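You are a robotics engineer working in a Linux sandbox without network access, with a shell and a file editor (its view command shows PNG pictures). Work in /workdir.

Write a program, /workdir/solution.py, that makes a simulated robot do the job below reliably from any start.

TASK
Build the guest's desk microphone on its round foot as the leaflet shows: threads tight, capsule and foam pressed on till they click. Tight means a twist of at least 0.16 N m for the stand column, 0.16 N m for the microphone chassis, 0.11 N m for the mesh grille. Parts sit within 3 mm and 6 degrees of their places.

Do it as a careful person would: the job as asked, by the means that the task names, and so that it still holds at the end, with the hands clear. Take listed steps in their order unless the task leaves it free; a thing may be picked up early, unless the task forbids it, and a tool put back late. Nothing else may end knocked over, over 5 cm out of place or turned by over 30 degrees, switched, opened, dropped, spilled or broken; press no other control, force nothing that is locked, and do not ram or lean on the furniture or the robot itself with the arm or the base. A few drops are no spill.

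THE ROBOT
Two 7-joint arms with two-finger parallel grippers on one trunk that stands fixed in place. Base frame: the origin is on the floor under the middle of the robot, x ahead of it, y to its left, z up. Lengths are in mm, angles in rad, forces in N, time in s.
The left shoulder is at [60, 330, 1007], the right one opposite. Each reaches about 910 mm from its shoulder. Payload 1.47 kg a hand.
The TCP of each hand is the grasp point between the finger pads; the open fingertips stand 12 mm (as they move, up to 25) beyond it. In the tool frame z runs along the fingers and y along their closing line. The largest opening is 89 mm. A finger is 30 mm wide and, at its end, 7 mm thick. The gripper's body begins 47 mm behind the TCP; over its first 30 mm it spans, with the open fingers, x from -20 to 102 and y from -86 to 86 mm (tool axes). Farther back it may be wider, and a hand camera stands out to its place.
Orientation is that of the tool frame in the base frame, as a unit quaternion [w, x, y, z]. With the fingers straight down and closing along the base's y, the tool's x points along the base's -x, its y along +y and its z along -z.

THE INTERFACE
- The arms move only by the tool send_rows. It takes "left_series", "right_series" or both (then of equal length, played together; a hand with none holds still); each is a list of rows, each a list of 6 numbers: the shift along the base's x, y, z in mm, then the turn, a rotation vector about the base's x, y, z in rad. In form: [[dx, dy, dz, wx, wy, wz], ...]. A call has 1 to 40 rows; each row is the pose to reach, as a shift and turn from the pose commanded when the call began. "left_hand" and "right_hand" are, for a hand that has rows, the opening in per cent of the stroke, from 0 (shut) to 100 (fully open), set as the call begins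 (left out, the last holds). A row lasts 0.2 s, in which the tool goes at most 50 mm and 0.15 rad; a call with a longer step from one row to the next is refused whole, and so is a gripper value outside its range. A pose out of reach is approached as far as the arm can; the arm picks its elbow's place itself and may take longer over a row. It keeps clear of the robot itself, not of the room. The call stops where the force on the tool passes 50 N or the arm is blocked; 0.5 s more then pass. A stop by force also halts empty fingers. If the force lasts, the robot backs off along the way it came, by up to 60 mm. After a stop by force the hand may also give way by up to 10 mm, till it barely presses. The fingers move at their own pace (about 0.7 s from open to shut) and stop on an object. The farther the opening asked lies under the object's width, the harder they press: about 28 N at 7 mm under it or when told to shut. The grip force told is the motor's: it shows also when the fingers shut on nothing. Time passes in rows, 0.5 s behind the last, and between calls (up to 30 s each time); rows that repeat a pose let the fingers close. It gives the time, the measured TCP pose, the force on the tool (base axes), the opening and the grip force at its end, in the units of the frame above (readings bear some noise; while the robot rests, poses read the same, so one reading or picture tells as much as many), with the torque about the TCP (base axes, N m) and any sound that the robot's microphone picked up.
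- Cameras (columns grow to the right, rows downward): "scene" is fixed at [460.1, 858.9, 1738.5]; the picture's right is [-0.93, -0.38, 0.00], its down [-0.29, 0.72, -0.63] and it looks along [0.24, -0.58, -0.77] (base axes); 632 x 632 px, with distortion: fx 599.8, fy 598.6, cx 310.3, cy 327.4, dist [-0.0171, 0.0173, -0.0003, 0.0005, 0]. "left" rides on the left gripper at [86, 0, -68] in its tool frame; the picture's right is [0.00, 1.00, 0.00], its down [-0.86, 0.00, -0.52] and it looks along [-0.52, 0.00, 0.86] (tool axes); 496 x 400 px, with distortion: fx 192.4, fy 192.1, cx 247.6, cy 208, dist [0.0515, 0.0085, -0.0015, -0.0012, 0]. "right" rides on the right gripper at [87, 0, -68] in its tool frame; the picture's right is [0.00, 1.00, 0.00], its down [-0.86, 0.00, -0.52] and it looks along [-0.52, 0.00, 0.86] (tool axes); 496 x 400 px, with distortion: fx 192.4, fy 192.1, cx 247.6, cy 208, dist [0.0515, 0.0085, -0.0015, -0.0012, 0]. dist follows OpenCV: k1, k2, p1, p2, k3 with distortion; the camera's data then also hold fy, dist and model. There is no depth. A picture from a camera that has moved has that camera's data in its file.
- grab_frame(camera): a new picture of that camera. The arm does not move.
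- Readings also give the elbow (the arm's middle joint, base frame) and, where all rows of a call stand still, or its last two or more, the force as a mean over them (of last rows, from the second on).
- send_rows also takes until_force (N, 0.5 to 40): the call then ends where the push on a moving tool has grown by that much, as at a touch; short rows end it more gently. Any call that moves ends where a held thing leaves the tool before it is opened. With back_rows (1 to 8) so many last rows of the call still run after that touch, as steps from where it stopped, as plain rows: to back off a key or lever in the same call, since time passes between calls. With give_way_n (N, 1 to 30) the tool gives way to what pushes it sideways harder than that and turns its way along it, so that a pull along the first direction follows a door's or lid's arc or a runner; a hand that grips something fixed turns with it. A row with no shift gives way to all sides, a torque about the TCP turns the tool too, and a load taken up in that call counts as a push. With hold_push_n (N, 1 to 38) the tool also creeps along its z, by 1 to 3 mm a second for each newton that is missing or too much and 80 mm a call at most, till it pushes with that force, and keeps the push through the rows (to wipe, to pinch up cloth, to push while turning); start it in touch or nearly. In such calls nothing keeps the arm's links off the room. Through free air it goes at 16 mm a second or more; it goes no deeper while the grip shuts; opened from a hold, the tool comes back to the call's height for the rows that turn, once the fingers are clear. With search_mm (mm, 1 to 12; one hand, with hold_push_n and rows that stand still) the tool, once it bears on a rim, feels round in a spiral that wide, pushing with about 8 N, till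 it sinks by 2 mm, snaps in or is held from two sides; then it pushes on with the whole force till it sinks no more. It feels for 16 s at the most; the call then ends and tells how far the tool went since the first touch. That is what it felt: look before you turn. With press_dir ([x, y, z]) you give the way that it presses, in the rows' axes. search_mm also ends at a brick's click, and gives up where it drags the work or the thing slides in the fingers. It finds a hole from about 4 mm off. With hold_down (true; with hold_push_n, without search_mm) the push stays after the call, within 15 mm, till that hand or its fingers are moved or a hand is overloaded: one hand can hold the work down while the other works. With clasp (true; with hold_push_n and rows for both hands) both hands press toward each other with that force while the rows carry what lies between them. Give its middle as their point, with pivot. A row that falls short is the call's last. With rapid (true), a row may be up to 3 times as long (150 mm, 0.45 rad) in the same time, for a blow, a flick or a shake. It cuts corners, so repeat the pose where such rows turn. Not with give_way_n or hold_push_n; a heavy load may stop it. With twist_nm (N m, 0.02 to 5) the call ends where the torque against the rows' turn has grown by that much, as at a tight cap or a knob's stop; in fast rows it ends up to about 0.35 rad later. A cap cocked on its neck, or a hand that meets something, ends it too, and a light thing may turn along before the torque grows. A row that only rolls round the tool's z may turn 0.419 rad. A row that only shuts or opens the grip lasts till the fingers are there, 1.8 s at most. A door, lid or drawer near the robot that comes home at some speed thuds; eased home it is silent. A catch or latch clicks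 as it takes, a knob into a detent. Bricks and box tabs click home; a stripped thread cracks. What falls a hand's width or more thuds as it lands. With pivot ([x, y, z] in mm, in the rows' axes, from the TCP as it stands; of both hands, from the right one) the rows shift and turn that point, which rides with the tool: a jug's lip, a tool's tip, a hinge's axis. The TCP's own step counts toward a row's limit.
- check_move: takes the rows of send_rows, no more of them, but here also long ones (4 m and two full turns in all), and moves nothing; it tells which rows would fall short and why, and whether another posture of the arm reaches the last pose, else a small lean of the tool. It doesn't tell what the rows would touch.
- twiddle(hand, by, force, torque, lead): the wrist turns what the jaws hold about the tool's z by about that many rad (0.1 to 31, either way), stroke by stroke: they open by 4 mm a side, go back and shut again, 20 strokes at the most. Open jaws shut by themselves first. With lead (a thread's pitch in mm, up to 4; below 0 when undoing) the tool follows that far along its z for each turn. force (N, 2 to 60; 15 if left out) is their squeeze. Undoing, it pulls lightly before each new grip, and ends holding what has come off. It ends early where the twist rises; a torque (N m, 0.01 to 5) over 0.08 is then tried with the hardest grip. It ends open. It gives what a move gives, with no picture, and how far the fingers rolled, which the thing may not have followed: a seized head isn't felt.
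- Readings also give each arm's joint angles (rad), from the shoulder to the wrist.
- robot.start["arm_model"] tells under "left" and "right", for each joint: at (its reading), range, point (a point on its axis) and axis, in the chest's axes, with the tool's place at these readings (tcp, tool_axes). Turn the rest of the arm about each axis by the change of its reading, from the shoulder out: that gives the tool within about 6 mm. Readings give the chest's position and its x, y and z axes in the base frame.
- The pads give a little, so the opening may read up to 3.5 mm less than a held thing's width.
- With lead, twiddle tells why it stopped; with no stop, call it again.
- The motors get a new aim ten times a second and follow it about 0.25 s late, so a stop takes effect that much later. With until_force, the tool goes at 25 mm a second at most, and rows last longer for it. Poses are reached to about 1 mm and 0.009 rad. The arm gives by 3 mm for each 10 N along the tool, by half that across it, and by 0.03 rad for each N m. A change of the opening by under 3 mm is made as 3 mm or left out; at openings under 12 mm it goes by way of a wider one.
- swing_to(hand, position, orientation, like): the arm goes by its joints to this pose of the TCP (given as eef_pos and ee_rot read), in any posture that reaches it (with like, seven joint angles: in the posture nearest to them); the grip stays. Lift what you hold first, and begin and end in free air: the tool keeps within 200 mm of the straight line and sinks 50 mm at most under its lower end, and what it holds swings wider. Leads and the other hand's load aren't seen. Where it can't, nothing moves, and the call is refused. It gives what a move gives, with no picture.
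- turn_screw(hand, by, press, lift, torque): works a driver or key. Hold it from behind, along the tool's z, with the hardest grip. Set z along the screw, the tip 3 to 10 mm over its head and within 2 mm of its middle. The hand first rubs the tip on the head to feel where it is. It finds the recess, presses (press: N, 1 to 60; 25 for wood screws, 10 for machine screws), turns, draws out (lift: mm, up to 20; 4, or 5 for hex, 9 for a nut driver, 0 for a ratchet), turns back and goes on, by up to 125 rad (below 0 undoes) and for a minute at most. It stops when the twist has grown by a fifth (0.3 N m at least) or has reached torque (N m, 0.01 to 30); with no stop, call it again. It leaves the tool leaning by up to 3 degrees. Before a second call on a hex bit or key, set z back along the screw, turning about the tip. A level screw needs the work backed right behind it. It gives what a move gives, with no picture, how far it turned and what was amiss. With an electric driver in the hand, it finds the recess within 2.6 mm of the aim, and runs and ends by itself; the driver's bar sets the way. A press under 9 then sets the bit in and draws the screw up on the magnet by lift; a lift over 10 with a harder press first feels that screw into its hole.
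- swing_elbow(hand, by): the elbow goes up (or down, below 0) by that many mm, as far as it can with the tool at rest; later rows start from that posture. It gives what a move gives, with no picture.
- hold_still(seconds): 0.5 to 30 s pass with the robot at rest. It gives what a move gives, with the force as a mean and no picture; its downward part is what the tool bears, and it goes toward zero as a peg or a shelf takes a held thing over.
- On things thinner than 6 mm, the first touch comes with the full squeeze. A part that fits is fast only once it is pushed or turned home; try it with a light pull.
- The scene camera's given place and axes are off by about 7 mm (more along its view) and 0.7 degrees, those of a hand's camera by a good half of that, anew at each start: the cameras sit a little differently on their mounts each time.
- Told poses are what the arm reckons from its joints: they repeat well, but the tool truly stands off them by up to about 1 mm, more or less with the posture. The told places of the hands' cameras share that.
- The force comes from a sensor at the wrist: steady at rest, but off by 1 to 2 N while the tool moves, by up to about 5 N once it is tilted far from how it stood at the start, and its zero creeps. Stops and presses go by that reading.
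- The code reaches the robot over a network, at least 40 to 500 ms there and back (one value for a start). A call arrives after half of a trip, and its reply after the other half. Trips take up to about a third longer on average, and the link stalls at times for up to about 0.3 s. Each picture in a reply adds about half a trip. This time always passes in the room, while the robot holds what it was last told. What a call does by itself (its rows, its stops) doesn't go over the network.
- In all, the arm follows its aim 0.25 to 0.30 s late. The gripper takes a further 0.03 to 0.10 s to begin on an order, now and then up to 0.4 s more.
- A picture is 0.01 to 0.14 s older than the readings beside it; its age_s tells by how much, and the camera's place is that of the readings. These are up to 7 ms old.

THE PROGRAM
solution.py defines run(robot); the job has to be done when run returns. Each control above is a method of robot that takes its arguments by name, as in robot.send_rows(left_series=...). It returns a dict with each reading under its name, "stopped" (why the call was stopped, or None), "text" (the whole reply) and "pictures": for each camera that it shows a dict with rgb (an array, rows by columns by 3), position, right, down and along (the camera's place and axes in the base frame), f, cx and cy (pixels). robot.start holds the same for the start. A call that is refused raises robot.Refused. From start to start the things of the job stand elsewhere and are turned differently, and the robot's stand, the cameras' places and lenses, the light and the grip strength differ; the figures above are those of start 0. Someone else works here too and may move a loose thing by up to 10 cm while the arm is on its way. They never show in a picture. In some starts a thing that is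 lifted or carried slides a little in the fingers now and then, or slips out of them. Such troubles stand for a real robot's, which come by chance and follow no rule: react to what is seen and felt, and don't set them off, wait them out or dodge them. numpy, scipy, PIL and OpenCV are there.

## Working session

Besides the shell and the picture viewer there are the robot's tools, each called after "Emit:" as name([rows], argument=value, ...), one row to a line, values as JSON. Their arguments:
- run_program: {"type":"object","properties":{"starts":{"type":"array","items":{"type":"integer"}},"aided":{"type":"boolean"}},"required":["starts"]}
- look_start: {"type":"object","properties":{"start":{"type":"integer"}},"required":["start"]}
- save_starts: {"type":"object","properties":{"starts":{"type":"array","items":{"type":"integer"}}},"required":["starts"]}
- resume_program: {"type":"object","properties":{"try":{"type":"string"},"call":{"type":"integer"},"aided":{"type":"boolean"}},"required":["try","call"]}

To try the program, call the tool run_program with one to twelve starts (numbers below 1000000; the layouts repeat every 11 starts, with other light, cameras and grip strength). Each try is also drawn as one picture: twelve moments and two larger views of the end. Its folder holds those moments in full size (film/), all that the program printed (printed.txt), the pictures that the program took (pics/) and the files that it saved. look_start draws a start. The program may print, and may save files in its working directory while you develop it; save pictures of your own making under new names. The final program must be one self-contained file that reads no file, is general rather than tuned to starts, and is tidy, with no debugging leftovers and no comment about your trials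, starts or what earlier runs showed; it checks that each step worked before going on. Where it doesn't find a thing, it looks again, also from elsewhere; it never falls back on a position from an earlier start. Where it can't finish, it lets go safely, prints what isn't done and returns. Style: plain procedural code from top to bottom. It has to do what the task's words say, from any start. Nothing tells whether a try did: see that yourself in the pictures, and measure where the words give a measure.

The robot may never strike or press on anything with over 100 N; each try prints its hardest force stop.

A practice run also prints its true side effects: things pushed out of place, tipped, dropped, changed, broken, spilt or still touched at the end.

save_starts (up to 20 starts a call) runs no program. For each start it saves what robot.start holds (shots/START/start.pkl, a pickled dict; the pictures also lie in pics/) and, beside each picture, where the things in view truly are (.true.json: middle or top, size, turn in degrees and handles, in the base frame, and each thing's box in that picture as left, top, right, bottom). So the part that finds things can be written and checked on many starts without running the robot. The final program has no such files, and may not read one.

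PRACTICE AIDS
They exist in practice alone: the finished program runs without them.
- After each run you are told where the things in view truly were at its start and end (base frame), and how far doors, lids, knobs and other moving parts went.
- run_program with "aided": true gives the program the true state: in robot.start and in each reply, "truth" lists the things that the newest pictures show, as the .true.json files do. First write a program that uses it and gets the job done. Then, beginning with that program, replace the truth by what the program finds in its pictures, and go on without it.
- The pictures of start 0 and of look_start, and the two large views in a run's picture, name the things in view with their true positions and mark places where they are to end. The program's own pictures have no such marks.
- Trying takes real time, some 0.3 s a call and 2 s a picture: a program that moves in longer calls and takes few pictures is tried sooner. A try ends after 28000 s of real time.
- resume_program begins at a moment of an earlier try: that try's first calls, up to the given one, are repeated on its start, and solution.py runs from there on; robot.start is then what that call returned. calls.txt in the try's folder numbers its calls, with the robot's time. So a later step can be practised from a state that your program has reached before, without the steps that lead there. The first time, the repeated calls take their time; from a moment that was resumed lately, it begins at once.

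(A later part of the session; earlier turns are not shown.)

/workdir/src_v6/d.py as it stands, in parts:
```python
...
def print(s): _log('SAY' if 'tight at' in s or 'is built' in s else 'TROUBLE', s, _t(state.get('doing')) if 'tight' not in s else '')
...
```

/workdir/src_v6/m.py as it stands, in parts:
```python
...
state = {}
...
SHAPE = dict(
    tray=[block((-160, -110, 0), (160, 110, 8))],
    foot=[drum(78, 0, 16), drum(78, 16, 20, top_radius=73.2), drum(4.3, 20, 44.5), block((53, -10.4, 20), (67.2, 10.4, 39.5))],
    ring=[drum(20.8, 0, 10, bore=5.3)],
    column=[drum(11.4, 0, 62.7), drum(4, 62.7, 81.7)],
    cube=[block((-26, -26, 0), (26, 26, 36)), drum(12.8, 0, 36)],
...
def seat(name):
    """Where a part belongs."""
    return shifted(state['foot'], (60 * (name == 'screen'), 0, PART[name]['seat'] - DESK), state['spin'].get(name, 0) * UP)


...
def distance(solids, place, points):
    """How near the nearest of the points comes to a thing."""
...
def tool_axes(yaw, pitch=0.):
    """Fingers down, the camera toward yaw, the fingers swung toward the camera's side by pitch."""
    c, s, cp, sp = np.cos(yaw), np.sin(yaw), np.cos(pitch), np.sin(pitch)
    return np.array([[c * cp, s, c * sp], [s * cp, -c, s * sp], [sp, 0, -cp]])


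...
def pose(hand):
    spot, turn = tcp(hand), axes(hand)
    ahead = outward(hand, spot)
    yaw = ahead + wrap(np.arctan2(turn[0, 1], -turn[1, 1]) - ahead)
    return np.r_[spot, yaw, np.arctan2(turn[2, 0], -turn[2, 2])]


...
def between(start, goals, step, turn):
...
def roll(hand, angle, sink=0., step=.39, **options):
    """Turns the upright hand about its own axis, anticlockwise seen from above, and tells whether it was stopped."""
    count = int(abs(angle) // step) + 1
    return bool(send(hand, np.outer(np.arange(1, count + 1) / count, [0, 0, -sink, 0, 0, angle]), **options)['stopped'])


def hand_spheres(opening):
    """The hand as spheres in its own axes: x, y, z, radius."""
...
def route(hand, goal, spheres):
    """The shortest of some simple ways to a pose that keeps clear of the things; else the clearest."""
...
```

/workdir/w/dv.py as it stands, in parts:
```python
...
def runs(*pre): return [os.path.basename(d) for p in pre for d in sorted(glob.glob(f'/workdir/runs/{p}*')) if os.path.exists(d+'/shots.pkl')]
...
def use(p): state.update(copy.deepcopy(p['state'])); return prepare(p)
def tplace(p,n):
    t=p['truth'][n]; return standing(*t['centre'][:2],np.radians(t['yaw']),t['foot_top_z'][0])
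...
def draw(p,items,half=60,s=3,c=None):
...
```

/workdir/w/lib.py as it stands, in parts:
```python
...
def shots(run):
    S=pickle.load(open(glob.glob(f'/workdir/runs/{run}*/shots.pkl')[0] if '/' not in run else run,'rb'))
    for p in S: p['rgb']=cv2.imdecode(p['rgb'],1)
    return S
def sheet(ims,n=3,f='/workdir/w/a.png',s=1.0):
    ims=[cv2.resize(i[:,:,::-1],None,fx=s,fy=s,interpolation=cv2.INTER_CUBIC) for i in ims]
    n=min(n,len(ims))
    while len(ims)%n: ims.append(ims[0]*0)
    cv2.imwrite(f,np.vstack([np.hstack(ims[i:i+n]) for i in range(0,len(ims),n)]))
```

View /workdir/w/a.png

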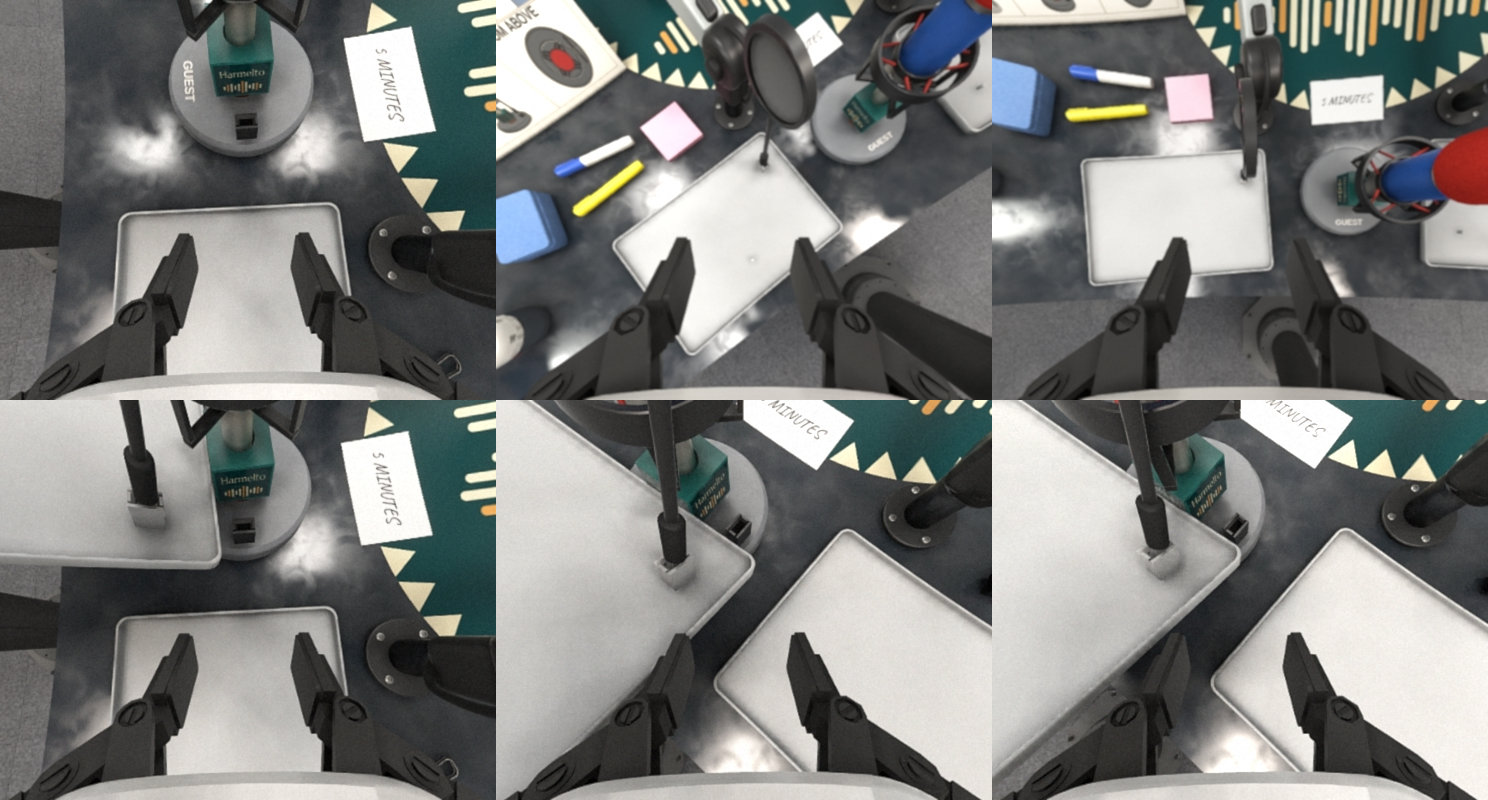

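```bash
cd /workdir/runs; for d in 027_* 036_* 037_*; do [ -f $d/log.txt ] && grep -q "hold screen" $d/log.txt && { echo $d $(grep "find screen" $d/log.txt | tail -1 | cut -c24-) ; grep -E "pick_up_screen/take_hold/grip|fit_screen/pick_up_screen/nudge" $d/log.txt | head -2| sed -E 's/.*(grip|nudge) l +[0-9]+//; s/q \[[^]]*\]//' ; }; done 2>/dev/null | cut -c1-130
```

```text
027_start45 [66, 67] 0.47 [ 1.8 -0.6 -0. 0.7]
 [670.3 234.5 971.7] F [0.1 0.2 0.3] -0.04 w 8.7  <screen 16 185 z754 y-92 t0>  
 [ 670.8  235.2 1026.7] F [ 0.   0.9 -0.5] -0.05 w 8.7  <screen 17 186 z809 y-92 t0>  
027_start46 [62, 63] 0.46 [ 0.1 -0.3 -0.2 0.2]
 [636.  164.  971.1] F [-0.6  1.3 -0.3] -0.07 w 9.0  <screen 29 165 z754 y-85 t0>  
 [ 636.1  164.3 1026.3] F [-0.5  1.7 -1.1] -0.09 w 9.0  <screen 29 165 z809 y-85 t0>  
027_start48 [63, 64] 0.47 [-0.2 -1. -0.3 -0.7]
 [731.1 104.5 967.6] F [-0.2 -0.1  0.4] 0.02 w 9.2  <screen 34 158 z754 y-90 t0>  
 [ 731.1  105.  1023.2] F [-0.1 -0.2  0. ] 0.05 w 9.2  <screen 34 159 z810 y-90 t0>  
027_start49 [64, 65] 0.47 [ 0.4 -0.7 -0.1 0.3]
 [716.  227.  971.9] F [-0.8  0.  -1.1] -0.02 w 9.2  <screen 13 174 z754 y-88 t0>  
 [ 716.1  227.  1027.3] F [-0.6  0.3 -1.8] -0.03 w 9.2  <screen 13 174 z809 y-88 t0>  
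027_start51 [72, 73] 0.47 [-0.6 1. -0.5 0.5]
 [607.  194.7 972.5] F [-0.3 -0.3  1. ] 0.01 w 8.8  <screen 6 138 z754 y-90 t0>  
 [ 607.   194.6 1027. ] F [-0.4 -0.1  0.4] 0.01 w 9.2  <screen 5 138 z809 y-90 t0>  
027_start53 [70, 71] 0.46 [ 1.5 -0.3 0.2 -0.3]
 [664.1 100.6 972.1] F [ 0.1 -0.3  0.8] 0.03 w 9.2  <screen 13 147 z754 y-94 t0>  
 [ 664.5  100.8 1026.7] F [ 0.2 -0.2  0.1] 0.02 w 8.9  <screen 14 148 z809 y-94 t0>  
027_start54 [62, 63] 0.46 [-0.1 0.7 -0.1 0.1]
 [714.5 183.1 972.1] F [-0.4 -1.2 -0.2] -0.02 w 9.2  <screen 11 183 z754 y-85 t1>  
 [ 714.2  182.9 1026.7] F [-0.6 -0.6 -0.9] 0.0 w 8.9  <screen 10 184 z808 y-85 t0>  
027_start58 [63, 64] 0.46 [-0.2 0.4 -0.2 -0.5]
 [676.1 176.7 971.3] F [-0.2  0.1  0. ] -0.01 w 9.2  <screen 23 175 z754 y-95 t0>  
 [ 675.9  176.4 1026.1] F [ 0.1  0.2 -0.3] -0.02 w 8.8  <screen 23 175 z809 y-95 t0>  
036_start57 [75, 76] 0.39 [0. 0.5 0.2 0.8]
 [635.  163.6 971.9] F [-0.7 -0.3  1.2] 0.01 w 9.1  <screen 29 165 z754 y-85 t0>  
 [ 634.9  164.3 1027.2] F [-0.7  0.2  0.5] 0.0 w 8.7  <screen 29 165 z810 y-84 t0>  
036_start60 [74, 75] 0.43 [ 0.6 -0.3 -0.4 -0. ]
 [715.8 226.  972.4] F [-0.1 -0.3 -0.3] 0.0 w 8.6  <screen 14 171 z754 y-88 t0>  
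 [ 716.1  226.  1027.6] F [ 0.2  0.  -1.1] 0.0 w 9.4  <screen 15 171 z809 y-88 t0>  
036_start61 [76, 77] 0.45 [ 1.7 -0.6 -0.2 0.8]
 [673.3 207.  972.3] F [0.2 0.1 0.2] 0.0 w 9.4  <screen 20 162 z754 y-85 t0>  
 [ 673.2  207.3 1027.4] F [ 0.3 -0.1 -0.3] 0.03 w 9.4  <screen 19 162 z809 y-85 t0>  
037_start52 [89, 90] 0.44 [ 0.5 -1.1 -0.3 -0.2]
 [670.8 220.5 972.1] F [-0.2  0.   0.5] -0.05 w 8.8  <screen 69 170 z754 y-95 t0>  
 [ 671.1  221.  1027.3] F [-0.2  0.1  0.1] -0.06 w 9.1  <screen 69 171 z804 y-95 t0>  
037_start55 [93, 94] 0.4 [-0.1 0.6 -0.1 -0.6]
 [684.8 146.8 971.6] F [ 0.   0.1 -0.4] -0.03 w 9.2  <screen 30 148 z754 y-87 t0>  
 [ 684.6  146.5 1027.4] F [ 0.8  0.6 -1.3] -0.04 w 9.2  <screen 30 148 z809 y-87 t0>  
037_start56 [76, 77] 0.5 [ 0.6 0.8 -0.5 0.7]
 [669.4 236.3 972.1] F [ 0.7 -1.1  0.8] 0.04 w 8.7  <screen 19 183 z754 y-92 t0>  
 [ 669.8  236.  1027.3] F [ 1.3 -0.5 -0.9] 0.02 w 8.7  <screen 20 183 z809 y-92 t0>  
037_start59 [84, 85] 0.45 [-0.2 0.3 -0.1 -1.1]
 [730.5 106.7 969.2] F [-0.3  0.  -1.1] -0.04 w 9.2  <screen 35 163 z754 y-90 t1>  
 [ 731.   106.4 1024.5] F [ 0.2  0.3 -1.4] -0.02 w 8.7  <screen 36 163 z809 y-90 t0>  
037_start62 [73, 74] 0.5 [ 0. -0.6 -0.4 0.2]
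 [607.3 192.9 971.3] F [0.2 0.8 0.3] -0.05 w 8.8  <screen 2 145 z754 y-91 t0>  
 [ 606.9  193.3 1026.1] F [ 0.   1.  -0.2] -0.07 w 9.1  <screen 2 145 z809 y-90 t0>  
037_start64 [83, 84] 0.45 [ 1.3 -1.1 -0. -1.2]
 [664.9 100.  971.3] F [-1.2 -0.1  0.2] -0.01 w 9.2  <screen 10 155 z754 y-95 t0>  
 [ 664.5   99.9 1026.5] F [-1.1  0.1  0.3] 0.0 w 9.2  <screen 10 155 z809 y-95 t0>  
037_start65 [74, 75] 0.41 [ 0. -0.3 -0.2 0.1]
 [714.8 181.  972. ] F [ 0.1 -0.7  0. ] 0.03 w 8.7  <screen 9 179 z754 y-85 t0>  
 [ 714.7  181.4 1027.3] F [ 0.1 -0.6 -0.7] 0.03 w 9.1  <screen 9 180 z809 y-85 t0>  
037_start68 [73, 74] 0.47 [ 0.6 -0.7 -0.2 0. ]
 [636.5 162.3 971.7] F [-0.7  0.2 -0.3] 0.01 w 9.2  <screen 29 163 z754 y-85 t0>  
 [ 636.1  162.1 1026.6] F [-0.6  0.1 -0.8] 0.01 w 8.8  <screen 28 163 z809 y-85 t0>  
037_start69 [74, 75] 0.46 [-1.3 -1.6 -0.1 -0.3]
 [674.8 175.2 972.4] F [0.1 0.6 0.6] -0.05 w 9.2  <screen 22 180 z754 y-94 t0>  
 [ 674.7  174.9 1027.6] F [ 0.3  0.5 -0.1] -0.04 w 8.8  <screen 22 179 z809 y-94 t0>  
037_start71 [122, 123, 124, 125] 0.05 [165.9 713.1 100. 30.2] BAD
 [728.8 236.8 972.3] F [-0.2 -0.6 -0.1] 0.06 w 9.0  <screen 30 182 z753 y-90 t2>  
 [ 729.3  236.3 1026.4] F [ 0.1 -0.6 -3.8] 0.03 w 9.3  <screen 31 181 z807 y-89 t2>  
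```

```bash
cd /workdir/w; cat > t1.py <<'E'
from dv import *
S=shots('037_start71')
def crop(i,c,h=50): 
    return cv2.resize(S[i]['rgb'][c[1]-h:c[1]+h,c[0]-h:c[0]+h],None,fx=5,fy=5,interpolation=cv2.INTER_CUBIC)
sheet([crop(76,(148,100)),crop(77,(180,160)),crop(78,(170,155))],3)
print({k:(v['centre'],v['yaw'],v['size']) for k,v in S[75]['truth'].items() if k in('tray','screen')})
print(S[75]['state']['trays'])
for i in range(11):
    T=json.load(open(glob.glob(f'/workdir/shots/{i}/pics/*scene.true.json')[0])) if glob.glob(f'/workdir/shots/{i}/pics/*scene.true.json') else None
    T=T if isinstance(T,list) else T.get('things',T)
    sc=[t for t in T if 'pop' in t['name']]; tr=[t for t in T if 'tray' in t['name']]
    tr=max(tr,key=lambda t:t['centre'][1])
    if sc: print(i,np.array(sc[0]['centre'][:2])-tr['centre'][:2],sc[0]['yaw'],sc[0].get('tilt'),tr['yaw'])
E
python3 t1.py
```

```text
{'screen': ([744.0, 239.0, 868.0], -86.0, [14.0, 76.0, 228.0]), 'tray': ([689.0, -240.0, 758.0], -92.0, [320.0, 220.0, 16.0])}
{'left': (array([[ 0.03,  1.  , -0.  ],
       [-1.  ,  0.03, -0.  ],
       [-0.  ,  0.  ,  1.  ]]), array([664.71, 346.51, 750.  ])), 'right': (array([[-0.05,  1.  , -0.  ],
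       [-1.  , -0.05, -0.  ],
       [-0.  ,  0.  ,  1.  ]]), array([ 690.84, -229.77,  750.  ]))}Traceback (most recent call last):
  File "/workdir/w/t1.py", line 12, in <module>
    tr=max(tr,key=lambda t:t['centre'][1])
ValueError: max() iterable argument is empty
```

View /workdir/w/a.png

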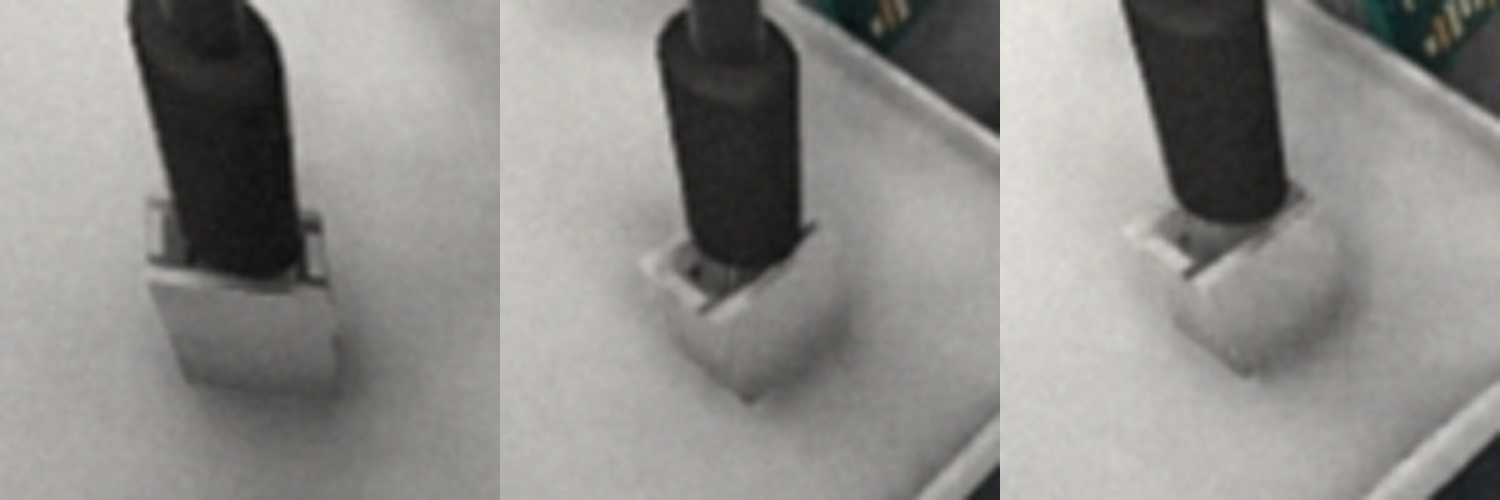

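```bash
cd /workdir/w; cat > t1.py <<'E'
from dv import *
S=shots('037_start71')
last=None
for i,p in enumerate(S[:76]):
    t=p['truth'].get('screen')
    k=t and (t['centre'],t['yaw'],t['tilt'],t['foot_top_z'][0])
    if k!=last: print(i,p['call'],p['tag'],p['hand'],k, p['truth']['tray']['centre'],p['truth']['tray']['yaw'])
    last=k
E
python3 t1.py; sed -n 1,110p ../runs/037_start71/log.txt | grep -v "find " | cut -c1-170 | sed -E 's/q \[[^]]*\]//' | head -90
```

```text
0 6 overview left ([729.0, 229.0, 868.0], -88.0, 2, 754.0) [688.0, -236.0, 758.0] -93.0
34 161 approach left ([744.0, 239.0, 868.0], -86.0, 3, 752.0) [671.0, 352.0, 762.0] -86.0
   1     0    . unfold/move l 1 [ 428.2  175.3 1077.7] F [0.  0.  0.1] 0.0 w 89.0    
   2     1    . unfold l 0 [ 499.9  370.1 1060.3] F [ 0.   0.  -0.6] 0.01 w 89.0    
   3     4    . unfold/move r 2 [ 430.  -656.6 1059.2] F [-0.2  0.1 -0.3] 0.0 w 89.0    
   4     5    . unfold r 0 [ 500.1 -369.6 1059.9] F [0.  0.  0.2] 0.0 w 89.0    
   5    10    . survey/overview/move l 2 [ 500.3  380.4 1035.8] F [-0.1  0.  -0.3] 0.01 w 89.0    
   7    11    . survey/overview/move l 5 [ 399.4  250.6 1034.1] F [ 0.1  0.  -0.9] 0.01 w 89.0    
   9    13    . survey/overview/move l 5 [ 590.8  269.2 1034.9] F [-0.1 -0.5 -0.1] 0.02 w 89.0    
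  11    15    . survey/overview/move l 5 [ 559.6   79.7 1034.5] F [ 0.2 -0.2 -0.6] 0.03 w 89.0    
  12    17 foot [2, 3] [ 0.   2.3  0.  -0.9]
  13    17    . withdraw/travel/move l 8 [ 429.4  329.7 1000.1] F [ 0.3  0.2 -0.2] 0.0 w 89.0    
  14    27    . survey/overview/move r 2 [ 500.5 -380.6 1035.6] F [ 0.3 -0.6  0.6] 0.04 w 89.0    
  16    28    . survey/overview/move r 5 [ 399.5 -249.8 1034.3] F [ 0.2 -0.3 -0.3] 0.03 w 89.0    
  18    30    . survey/overview/move r 5 [ 590.5 -269.1 1035.3] F [0.7 0.5 0. ] 0.0 w 89.0    
  20    32    . survey/overview/move r 5 [ 559.5  -81.2 1034.7] F [ 0.6 -0.3  0.1] 0.01 w 89.0    
  21    34 foot [6, 7] [ 1.2  4.6  0.  -0.2]
  22    34    . draw_foot_near/travel/move r 8 [718.3  53.4 845.7] F [ 0.3 -0.3 -0.4] 0.02 w 49.9    
  23    61 foot [8] [ -1.9   2.3   0.  -11.4]
  24    61    . draw_foot_near/move r 6 [714.7  50.8 800.8] F [-0.1 -0.3 -0.3] 0.01 w 49.9    
  25    64    . draw_foot_near/grip r 1 [715.6  48.  801. ] F [ 2.2 -2.6 -0.5] -0.06 w 9.6    
  26    65    . draw_foot_near/nudge r 14 [581.6  49.5 801. ] F [ 6.4  1.1 -0.2] -0.02 w 9.6    
  27    69    . draw_foot_near/grip r 1 [581.6  49.5 801. ] F [ 0.1 -0.2 -0.3] 0.01 w 49.3    
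  28    71    . draw_foot_near/nudge r 4 [579.3  50.6 846.5] F [-0.2 -0.2 -0.5] 0.0 w 49.3    
  29    72    . calibrate/travel/move r 3 [584.2  53.6 959.1] F [ 0.   0.6 -0.5] 0.01 w 80.3    
  30    74 foot [9] [-3.7  2.8  0.   0.2]
  31    74    . calibrate/nudge r 4 [583.8  53.5 829.6] F [ 0.3 -0.2 -0.2] 0.01 w 80.3    
  33    76    . calibrate/roll r 6 [584.3  53.1 829.5] F [ 0.2 -0.2  0.1] 0.0 w 80.3    
  35    78    . calibrate/roll r 11 [583.9  53.3 830.1] F [ 0.2 -0.2 -0.2] 0.01 w 80.3    
  37    82    . calibrate/nudge r 4 [583.1  54.4 950.7] F [ 0.   0.4 -0.2] 0.0 w 80.3    
  38    83 cal right [0.8 1.3 1.1] [ 0.7 -0.6  0.  -0.2] <foot 585 52 z750 y-90 t0>
  39    83    . withdraw/travel/move r 11 [ 430.5 -330.2  998.8] F [ 0.5  0.2 -0.1] 0.0 w 80.3    
  40    95    . calibrate/travel/move l 9 [586.   51.2 960. ] F [ 0.  -0.1 -0.2] 0.01 w 80.0    
  41    98 foot [14] [-1.5  3.   0.  -0.5]
  42    98    . calibrate/nudge l 4 [586.4  50.8 830.6] F [ 0.3 -0.3  0.8] -0.01 w 80.0    
  44   100    . calibrate/roll l 6 [586.2  52.  830.3] F [ 0.  -0.2  0.2] -0.01 w 80.0    
  46   102    . calibrate/roll l 11 [586.1  51.4 830.3] F [ 0.  -0.2  0.1] 0.01 w 80.0    
  48   105    . calibrate/nudge l 4 [585.6  51.6 950.6] F [ 0.  -0.6  0.1] -0.02 w 80.0    
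  49   107 cal left [ 0.2 -0.1  1.9] [ 0.5 -0.5  0.  -0.5] <foot 585 52 z750 y-90 t0>
  49   107 ===== ring
  50   107    . approach/travel/move l 10 [613.5 231.3 810.8] F [ 0.4  0.1 -0.4] 0.01 w 62.1  <ring 29 180 z754 y-88 t0>  
  52   140    . approach/travel/move l 10 [614.9 232.9 802.5] F [ 0.   0.4 -0.7] -0.02 w 62.1  <ring 29 180 z754 y-88 t0>  
  54   144    . fit_part/pick_up/move l 1 [613.5 231.3 794.6] F [ 0.4  0.3 -0.1] -0.01 w 62.1  <ring 29 180 z754 y-88 t0>  
  55   145    . pick_up/descend/move l 4 [613.9 231.5 778.5] F [ 0.3 -0.1  0. ] -0.01 w 62.1  <ring 29 180 z754 y-88 t0>  
  56   147    . pick_up/take_hold/grip l 1 [614.2 231.4 778.8] F [0.1 0.  0.1] 0.0 w 38.7  <ring 29 180 z754 y-88 t0>  
  57   148 hold ring 38.7 [-2.6 -0. ] [-0.1 -0.  25. ] [ 0.3 -0.4 -0.2  0. ]
  58   148    . fit_part/pick_up/move l 5 [614.2 232.4 827. ] F [ 0.1 -0.4 -0.3] 0.0 w 38.7  <ring 29 181 z802 y-88 t1>  
  59   151    . bring_over/travel/move l 10 [585.6  50.4 835.7] F [-0.1  0.2  0. ] -0.01 w 38.7  <ring 1 -1 z811 y-25 t1>  
  60   154 held 22 [-0.4  0.  24.3] [-0.4 -0.1  0.4  0. ]
  60   154 work [22] [585.2  51.7 750. ] [ 0.2 -0.3  0.  -0.4]
  61   154    . fit_part/bring_over/move l 1 [586.   51.5 836. ] F [-0.1  0.3 -0.1] 0.0 w 38.7  <ring 1 0 z811 y-24 t1>  
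  62   155    . fit_part/lower/move l 3 [584.9  50.6 822.4] F [-0.2 -0.2  0.1] 0.0 w 38.7  <ring 0 -1 z797 y-24 t0>  
  63   156    . lower/settle/nudge l 1 [585.   50.7 822.8] F [ 0.  -0.1  0. ] 0.0 w 38.7  <ring 0 0 z797 y-24 t1>  
  64   157    . fit_part/lower/nudge l 6 [585.   50.8 799.7] F [ 0.1  0.1 -0.2] 0.0 w 38.7  <ring 0 -1 z775 y-24 t1>  
  65   159    . fit_part/lower/nudge l 7 [584.8  50.8 795. ] F [-0.2 -0.2  0.7] -0.01 w 38.7  <ring 0 -1 z770 y-24 t0>  ['stopped in row 7 (left hand): 
  65   162 lowered [-0.5 -0.3  0.7] <ring 0 -1 z770 y-24 t0> False
  66   162    . fit_part/let_go/grip l 1 [584.8  50.8 794.9] F [ 0.1 -0.4  0. ] -0.01 w 62.1  <ring 0 0 z770 y-24 t0>  
  67   163    . fit/fit_part/nudge l 2 [584.4  51.5 816.5] F [ 0.2 -0.1  0. ] -0.01 w 62.1  <ring 0 0 z770 y-24 t0>  
  68   164 work [23] [585.3  51.9 750. ] [ 0.3 -0.1  0.  -0.3]
  68   164 seated 23 [-0.4 -0.  58.8] <ring 0 0 z770 y-24 t0> False
  68   164 ===== column
  69   164    . approach/travel/move l 14 [611.8 336.1 883.9] F [ 0.2  0.1 -0.3] 0.0 w 49.9  <column 25 285 z754 y-88 t0>  
  71   168    . approach/travel/move l 11 [611.8 336.  874.2] F [-0.3 -0.2 -0.5] -0.01 w 49.9  <column 25 285 z754 y-88 t0>  
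  73   172    . fit_part/pick_up/move l 1 [610.5 336.3 865.6] F [ 0.  -0.4 -0.2] -0.01 w 49.9  <column 25 285 z754 y-88 t0>  
  74   173    . pick_up/descend/move l 11 [609.8 336.  811.5] F [-0.2  0.   0. ] 0.0 w 49.9  <column 25 285 z754 y-88 t0>  
  75   176    . pick_up/take_hold/grip l 1 [610.2 336.9 812. ] F [0.1 0.2 0.1] 0.0 w 23.7  <column 25 285 z754 y-88 t0>  
  76   178 hold column 23.7 [-1.4  0. ] [ 0.6  0.  58.2] [ 0.3 -0.9 -0.2  0. ]
  77   178    . fit_part/pick_up/move l 5 [610.  336.9 859.7] F [ 0.1 -0.1 -1. ] 0.0 w 23.7  <column 25 285 z802 y-88 t0>  
  78   180    . bring_over/travel/move l 13 [585.4  51.6 869.4] F [ 0.   0.1 -0.7] -0.02 w 23.7  <column 1 0 z812 y-88 t0>  
  79   183 held 27 [ 0.7  0.  56.9] [-0.4 -1.2  0.5  0. ]
  79   183 work [27] [584.9  51.5 750. ] [-0.1 -0.5  0.  -0.1]
  80   183    . fit_part/bring_over/move l 1 [584.5  53.3 867.5] F [ 0.  -0.4 -0.7] -0.01 w 23.7  <column 0 1 z810 y-88 t0>  
  81   185    . fit_part/lower/move l 3 [585.   52.3 856.4] F [ 0.2 -0.2 -0.8] -0.01 w 23.7  <column 0 1 z798 y-88 t0>  
  82   186    . fit_part/lower/nudge l 3 [584.9  51.9 846.5] F [ 0.  -0.1 -0.9] 0.0 w 23.7  <column 0 0 z789 y-88 t0>  
  83   188    . fit_part/lower/nudge l 8 [585.4  51.9 842.2] F [ 0.5 -0.5 -0.2] 0.0 w 23.7  <column 0 0 z784 y-88 t0>  ['stopped in row 5 (left hand): t
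  83   190 lowered [ 0.7 -0.4  5.3] <column 0 0 z784 y-88 t0> False
  84   190    . fit_part/run_down/roll l 5 [585.3  52.  841.8] F [-0.3  0.3 -0.4] 0.02 w 23.7  <column 0 0 z784 y175 t0>  
  85   191    . wrist_room/regrip/grip l 1 [585.3  52.  841.8] F [0.2 0.3 0.2] 0.0 w 38.1  <column 0 0 z784 y175 t0>  
  86   192    . wrist_room/regrip/roll l 13 [585.4  52.4 841.9] F [0.1 0.  0.2] 0.0 w 38.1  <column 0 0 z784 y175 t0>  
  87   196    . regrip/settle/nudge l 1 [584.9  52.2 841.6] F [-0.1  0.   0. ] 0.0 w 38.1  <column 0 0 z784 y175 t0>  
  88   197    . run_down/wrist_room/regrip l 1 [584.9  52.1 841.7] F [-0.1 -0.1  0.1] 0.0 w 38.1  <column 0 0 z784 y175 t0>  
  89   198    . wrist_room/regrip/grip l 1 [585.6  51.3 841.9] F [ 2.6 -1.3  0.1] 0.0 w 23.7  <column 0 0 z784 y175 t0>  
  90   199    . fit_part/run_down/roll l 13 [585.9  52.  840.8] F [ 2.6  0.8 -0.1] 0.01 w 23.7  <column 0 0 z783 y-112 t0>  
  91   202    . wrist_room/regrip/grip l 1 [584.7  50.9 841. ] F [-0.1 -0.6 -0.1] 0.0 w 38.1  <column 0 0 z783 y-112 t0>  
  92   203    . wrist_room/regrip/roll l 13 [584.4  50.8 841.4] F [-0.3 -0.8 -0.1] -0.01 w 38.1  <column 0 0 z783 y-112 t0>  
```

```bash
cd /workdir/w; awk '$1>=128 && $1<=172' ../runs/037_start71/log.txt | cut -c1-170 | sed -E 's/q \[[^]]*\]//' | head -60;  cat > t1.py <<'E'
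from dv import *
S=shots('037_start71')
for i in range(29,38): print(i,S[i]['call'],S[i]['tag'],S[i]['truth']['tray']['centre'],S[i]['truth']['tray']['tilt'],S[i]['truth']['screen']['centre'],S[i]['truth']['mount']['centre'])
sheet([S[i]['rgb'] for i in (33,34,35)],3)
E
python3 t1.py
```

```text
 128   252    . fit_part/tighten/roll l 1 [584.7  52.  838.1] F [-3.2  3.5  7.4] 0.1 w 24.0  <column 0 0 z780 y-129 t0>  
 129   253    . fit_part/tighten/roll l 1 [584.7  52.  838.1] F [-3.5  3.6  7.4] 0.13 w 24.0  <column 0 0 z780 y-131 t0>  
 130   254    . fit_part/tighten/roll l 1 [584.7  52.  838.1] F [-3.1  3.7  7.3] 0.18 w 24.0  <column 0 0 z780 y-132 t0>  
 131   255    . fit_part/tighten/roll l 1 [584.7  52.  838.1] F [-2.7  3.8  7.4] 0.22 w 24.0  <column 0 0 z780 y-133 t0>  
 132   256    . fit_part/tighten/roll l 1 [584.8  51.9 838.1] F [-2.4  3.1  7.2] 0.24 w 24.0  <column 0 0 z780 y-134 t0>  
 133   257    . fit_part/tighten/roll l 1 [585.   51.6 838.1] F [-1.6  1.6  6.4] 0.24 w 24.0  <column 0 0 z780 y-134 t0>  
 134   258    . fit_part/tighten/roll l 1 [584.8  51.5 838.2] F [-1.8  1.7  6.3] 0.25 w 24.0  <column 0 0 z780 y-134 t0>  
 135   258    . fit_part/tighten/roll l 1 [584.8  51.4 838.2] F [0.3 1.  6. ] 0.25 w 24.0  <column 0 0 z780 y-134 t0>  
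 136   259    . fit_part/tighten/roll l 1 [584.9  51.3 838.1] F [-0.4  1.2  6.1] 0.22 w 24.0  <column 0 0 z780 y-135 t0>  
 137   260    . fit_part/tighten/roll l 1 [584.9  51.2 838.1] F [0.4 0.4 5.8] 0.23 w 24.0  <column 0 0 z780 y-135 t0>  
 138   261    . fit_part/tighten/roll l 1 [584.9  51.1 838. ] F [0.1 0.2 6. ] 0.25 w 24.0  <column 0 0 z780 y-135 t0>  
 138   262 SAY The column is tight at 0.23 N m. 
 138   262 tight column <column 0 0 z780 y-135 t0> <foot 585 52 z750 y-90 t0> <column 0 0 z780 y-135 t0> <mount 118 353 z754 y-88 t0>
 139   262    . fit_part/let_go/grip l 1 [584.8  51.2 838. ] F [ 0.4 -0.4 -0.2] 0.01 w 49.9  <column 0 0 z780 y-135 t0>  
 140   264    . fit/fit_part/nudge l 5 [583.8  51.2 894.3] F [ 0.4 -0.5 -0.3] -0.01 w 49.9  <column 0 0 z780 y-135 t0>  
 141   266 work [28] [584.7  51.2 750. ] [-0.3 -0.8  0.  -0.2]
 141   266 seated 28 [-0.2 -0.  32.8] <column 0 0 z780 y-135 t0> False
 141   266 ===== cube
 142   266    . approach/travel/move l 13 [609.2 441.9 838.3] F [ 0.6 -1.   0.3] 0.0 w 76.2  <cube 22 390 z754 y-88 t0>  
 143   270 find cube [29] 0.69 [-0.  -0.6 -0.1 -0.5] 
 144   270    . approach/travel/move l 10 [608.7 442.2 828.1] F [ 0.5 -0.3  0. ] 0.01 w 76.2  <cube 22 390 z754 y-88 t0>  
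 145   273 find cube [29, 30] 0.72 [-0.3 -0.2 -0.3 -0.3] 
 146   273    . fit_part/pick_up/move l 1 [606.5 441.5 820.3] F [ 0.2 -0.6  0.1] 0.0 w 76.2  <cube 22 390 z754 y-88 t0>  
 147   276    . pick_up/descend/move l 5 [606.3 441.7 797. ] F [ 0.4 -0.2 -0.1] 0.0 w 76.2  <cube 22 390 z754 y-88 t0>  
 148   278    . pick_up/take_hold/grip l 1 [606.3 441.8 797.5] F [ 0.5 -0.6  0.1] 0.0 w 51.8  <cube 22 390 z754 y-88 t0>  
 149   280 hold cube 51.8 [0. 0.] [ 0.1 -0.  43.8] [-0.4 -0.3 -0.3 -1.2]
 150   280    . fit_part/pick_up/move l 5 [606.6 441.4 845.2] F [ 0.3 -0.4 -0.9] -0.01 w 51.8  <cube 22 390 z801 y-88 t0>  
 151   282    . bring_over/travel/move l 21 [584.7  51.3 921.3] F [ 0.5 -0.6 -0.2] 0.01 w 51.8  <cube 0 -1 z878 y-89 t0>  
 152   287 held 32 [-0.1 -0.  43.5] [-0.2 -0.7 -0.2 -1.1]
 152   287 work [32] [585.   51.4 750. ] [ 0.  -0.6  0.  -0.4]
 153   287    . fit_part/bring_over/move l 1 [584.7  51.4 921.7] F [ 0.5 -0.7 -0.4] 0.0 w 51.8  <cube 0 0 z878 y-89 t0>  
 154   288    . fit_part/lower/move l 3 [584.9  51.5 909.4] F [ 0.3 -0.6 -0.3] 0.01 w 51.8  <cube 0 0 z866 y-90 t0>  
 155   290    . fit_part/lower/nudge l 20 [585.   51.4 829.3] F [ 0.2 -0.7  0.1] 0.0 w 51.8  <cube 1 0 z786 y-90 t0>  
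 156   295    . fit_part/lower/nudge l 8 [585.2  51.2 823.4] F [ 0.2 -0.4  0.7] 0.0 w 51.8  <cube 1 -1 z780 y-90 t0>  ['stopped in row 7 (left hand): th
 156   297 lowered [ 0.  -0.1 -0.1] <cube 1 -1 z780 y-90 t0> False
 157   297    . fit_part/let_go/grip l 1 [585.2  51.2 823.4] F [ 0.2 -0.6  0.4] 0.0 w 76.2  <cube 1 -1 z780 y-90 t0>  
 158   298    . fit/fit_part/nudge l 5 [584.5  50.9 898.6] F [ 0.5 -0.5 -0.2] -0.01 w 76.2  <cube 1 -1 z780 y-90 t0>  
 159   300 work [33] [585.   51.4 750. ] [ 0.  -0.6  0.  -0.4]
 159   300 seated 33 [-1.4  0.2 55.7] <cube 1 -1 z780 y-90 t0> False
 159   300 ===== mount
 160   300    . approach/travel/move l 14 [743.6 436.  858.1] F [ 0.2 -0.8  0. ] -0.01 w 14.1  <mount 122 362 z754 y-86 t0>  
 161   304 find mount [34] 0.52 [-0.5  0.3 -1.  -1. ] 
 162   304    . approach/travel/move l 2 [704.1 404.5 833.5] F [ 0.2 -0.5  0.5] 0.0 w 14.1  <mount 122 362 z754 y-86 t0>  
 163   307 find mount [34, 35] 0.52 [-0.3  0.2 -1.1 -1.3] 
 164   307    . fit_part/pick_up/move l 1 [707.7 414.1 825.8] F [ 0.6 -0.7  0.7] 0.01 w 14.1  <mount 122 362 z754 y-86 t0>  
 165   310    . pick_up/descend/move l 5 [706.5 414.5 801.3] F [ 0.4 -0.8  0.5] 0.0 w 14.1  <mount 122 362 z754 y-86 t0>  
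 166   312    . pick_up/take_hold/grip l 1 [705.3 414.4 801.4] F [ 0.4 -0.5 -0.6] 0.0 w 35.8  <mount 121 363 z754 y-86 t1>  
 167   313 hold mount 35.8 [-1.5  0. ] [ 0.1 -0.2 48.5] [-0.5 -0.7 -2.1 -1.5]
 168   313    . fit_part/pick_up/move l 5 [706.2 414.2 849.7] F [ 0.  -0.5 -0.3] 0.0 w 35.8  <mount 121 363 z802 y-86 t1>  
 169   316 held 37 [ 0.  -0.2 48.6] [ 0.4 -0.8 -1.9 -1.4]
 170   316    . bring_over/travel/move l 24 [584.2  52.  925.6] F [ 0.4 -0.5 -0.4] 0.01 w 35.8  <mount -1 1 z878 y-86 t1>  
 171   323 held 38 [ 0.1 -0.1 48.1] [ 0.2 -0.1 -1.5 -1.4]
 171   323 work [38] [584.5  51.3 750. ] [-0.5 -0.7  0.  -0.3]
 172   323    . fit_part/bring_over/move l 1 [584.8  51.  926.6] F [ 0.2 -0.6 -0.8] -0.01 w 35.8  <mount 0 0 z879 y-86 t1>  
29 143 approach [665.0, 344.0, 762.0] 0 [729.0, 229.0, 868.0] [703.0, 405.0, 775.0]
30 145 approach [665.0, 344.0, 762.0] 0 [729.0, 229.0, 868.0] [703.0, 405.0, 775.0]
31 149 take_hold [665.0, 344.0, 762.0] 0 [729.0, 229.0, 868.0] [703.0, 405.0, 775.0]
32 152 bring_over [665.0, 344.0, 762.0] 0 [729.0, 229.0, 868.0] [703.0, 405.0, 775.0]
33 159 look_at_seat [688.0, -236.0, 758.0] 0 [729.0, 229.0, 868.0] [703.0, 405.0, 775.0]
34 161 approach [671.0, 352.0, 762.0] 0 [744.0, 239.0, 868.0] [707.0, 414.0, 775.0]
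35 163 approach [671.0, 352.0, 762.0] 0 [744.0, 239.0, 868.0] [707.0, 414.0, 775.0]
36 167 take_hold [671.0, 352.0, 762.0] 0 [744.0, 239.0, 868.0] [706.0, 415.0, 776.0]
37 169 pick_up [671.0, 352.0, 762.0] 0 [744.0, 239.0, 868.0] [706.0, 415.0, 824.0]
```

View /workdir/w/a.png

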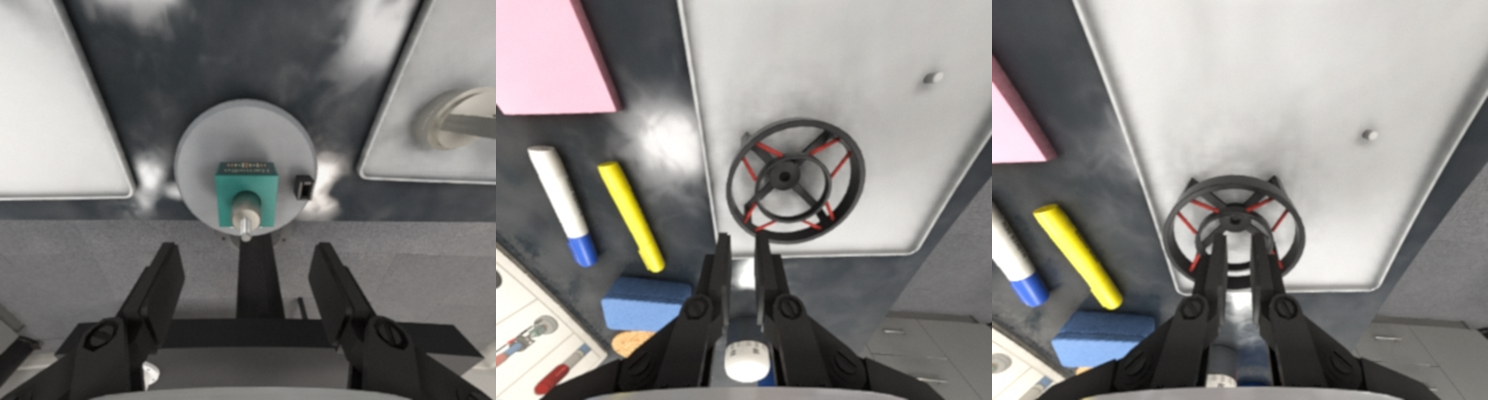

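```bash
cd /workdir/w; sed -n '160,161p' ../runs/037_start71/calls.txt | cut -c1-600; cat > t1.py <<'E'
from dv import *
S=shots('037_start71')
def at(p):
    use(p); q=np.roll(Rot.from_matrix(p['axes']).as_quat(),1); h=p['hand']
    state['reply']={h+'_eef_pos':p['tcp'],h+'_ee_rot':q,h+'_grip_width':p['width']}
at(S[34]); g=pose('left')
at(S[33]); state['built'].append('cube'); s=pose('left'); print(s,g, state['loose']['screen'])
sp=hand_spheres(76)
way=route('left',g,sp); print(np.array(way))
P=between(s,way,40,.135)
for p in P:
    c=p[:3]+sp[:,:3]@tool_axes(*p[3:]).T
    d=distance(SHAPE['screen'],tplace(S[33],'screen'),c)-sp[:,3]
    print(p,round(d.min(),1),sp[d.argmin()])
E
python3 t1.py
```

```text
160 304.4 s send_rows
161 304.6 s grab_frame
[584.5  50.9 898.6   0.    0. ] [743.6  436.   858.1   -1.55  -0.  ] (array([[-0.05, -1.  , -0.  ],
       [ 1.  , -0.05,  0.03],
       [-0.03,  0.  ,  1.  ]]), array([729.57, 224.26, 753.77]))
[[743.6  436.   928.6   -1.55  -0.  ]
 [743.6  436.   858.1   -1.55  -0.  ]]
[597.76  82.99 901.1   -0.13  -0.  ] 95.1 [  0.   -69.92 -58.    16.  ]
[611.02 115.08 903.6   -0.25  -0.  ] 59.8 [  0.   -69.92 -58.    16.  ]
[624.27 147.18 906.1   -0.38  -0.  ] 28.7 [  0.   -69.92 -58.    16.  ]
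[637.53 179.27 908.6   -0.51  -0.  ] 8.6 [  0.   -69.92 -58.    16.  ]
[650.79 211.36 911.1   -0.64  -0.  ] 6.9 [  9. -43. -13.   7.]
[664.05 243.45 913.6   -0.77  -0.  ] 11.7 [  0. -20. -68.  24.]
[677.31 275.54 916.1   -0.9   -0.  ] 2.8 [ 60.   0. -85.  18.]
[690.57 307.63 918.6   -1.03  -0.  ] 0.4 [ 95.   0. -82.  19.]
[703.83 339.72 921.1   -1.16  -0.  ] 10.2 [ 95.   0. -82.  19.]
[717.08 371.82 923.6   -1.29  -0.  ] 34.0 [ 95.   0. -82.  19.]
[730.34 403.91 926.1   -1.42  -0.  ] 61.9 [ 95.   0. -82.  19.]
[743.6  436.   928.6   -1.55  -0.  ] 92.2 [ 95.   0. -82.  19.]
[743.6  436.   893.35  -1.55  -0.  ] 87.6 [ 95.   0. -82.  19.]
[743.6  436.   858.1   -1.55  -0.  ] 87.6 [ 95.   0. -82.  19.]
```

```bash
cd /workdir/runs; grep -h "seated.*<sleeve" 027_*/log.txt 036_*/log.txt 037_*/log.txt | sed -E 's/.*seated//' | tr '\n' ';' | sed 's/False//g'; echo; cd ../w; cat > t1.py <<'E'
from dv import *
ims=[]
for r in runs('037'):
    S=shots(r)
    for i,p in enumerate(S):
        if p['tag']=='look_at_seat' and p['state'].get('doing')=='sleeve':
            use(p); ims.append(draw(p,[('sleeve',seat('sleeve'))],50,3.6)); break
sheet(ims[:8],4)
E
python3 t1.py
```

```text
 50 [-1.7 -0.  52.9] <sleeve 0 0 z870 y-91 t0> ; 46 [ 0.  -0.  53.7] <sleeve 0 1 z870 y-94 t0> ; 48 [ 0.6 -0.  51. ] <sleeve 0 0 z870 y-88 t0> ; 47 [ 0.6 -0.  55.3] <sleeve 0 0 z870 y-93 t0> ; 56 [ 0.7  0.  54.1] <sleeve 0 0 z870 y-96 t0> ; 55 [ 0.5 -0.  44.5] <sleeve 0 0 z870 y-88 t0> ; 47 [ 0.5  0.  49.8] <sleeve 0 0 z870 y-85 t0> ; 47 [ 0.3 -0.  53.5] <sleeve 1 0 z870 y-84 t0> ; 55 [ 0.9 -0.  51.5] <sleeve 0 0 z870 y-94 t0> ; 55 [ 0.6 -0.  54. ] <sleeve 1 0 z870 y-93 t0> ; 56 [ 0.8 -0.  47.1] <sleeve 0 0 z870 y-87 t0> ; 61 None <sleeve -18 -186 z754 y-70 t0> ; 70 [ 1.   0.  48.2] <sleeve -1 0 z870 y-71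 t0> ; 55 [ 4.1 -0.  44.5] <sleeve 1 0 z870 y-96 t0> ; 56 [ 4.1 -0.  49.8] <sleeve 1 0 z870 y-96 t0> ; 60 [ 4.2  0.  43.4] <sleeve 0 0 z870 y-98 t0> ; 64 [ 4.2  0.  45.8] <sleeve 0 0 z870 y-100 t0> ; 68 [ 4.1  0.  47.8] <sleeve 0 0 z870 y-104 t0> ; 72 [ 3.8  0.  44.7] <sleeve 0 0 z870 y-106 t0> ; 73 [ 3.7  0.  44.4] <sleeve 0 0 z870 y-106 t0> ; 58 [ 0.3 -0.  53. ] <sleeve 0 0 z870 y-91 t0> ; 54 [ 0.1 -0.  47.5] <sleeve 0 0 z870 y-90 t0> ; 55 [ 0.5 -0.  52.5] <sleeve 0 0 z870 y-96 t0> ; 62 [ 1.  -0.  51.3] <sleeve -1 1 z870 y-88 t0> ; 55 [ 0.5 -0.  45. ] <sleeve 0 -1 z870 y-87 t0> ; 54 [ 0.5  0.  45.6] <sleeve -1 0 z870 y-94 t0> ; 55 [ 0.8 -0.  54.1] <sleeve 0 -1 z870 y-83 t0> ; 53 [-0.5 -0.  49.8] <sleeve 1 0 z870 y-92 t0> ;
```

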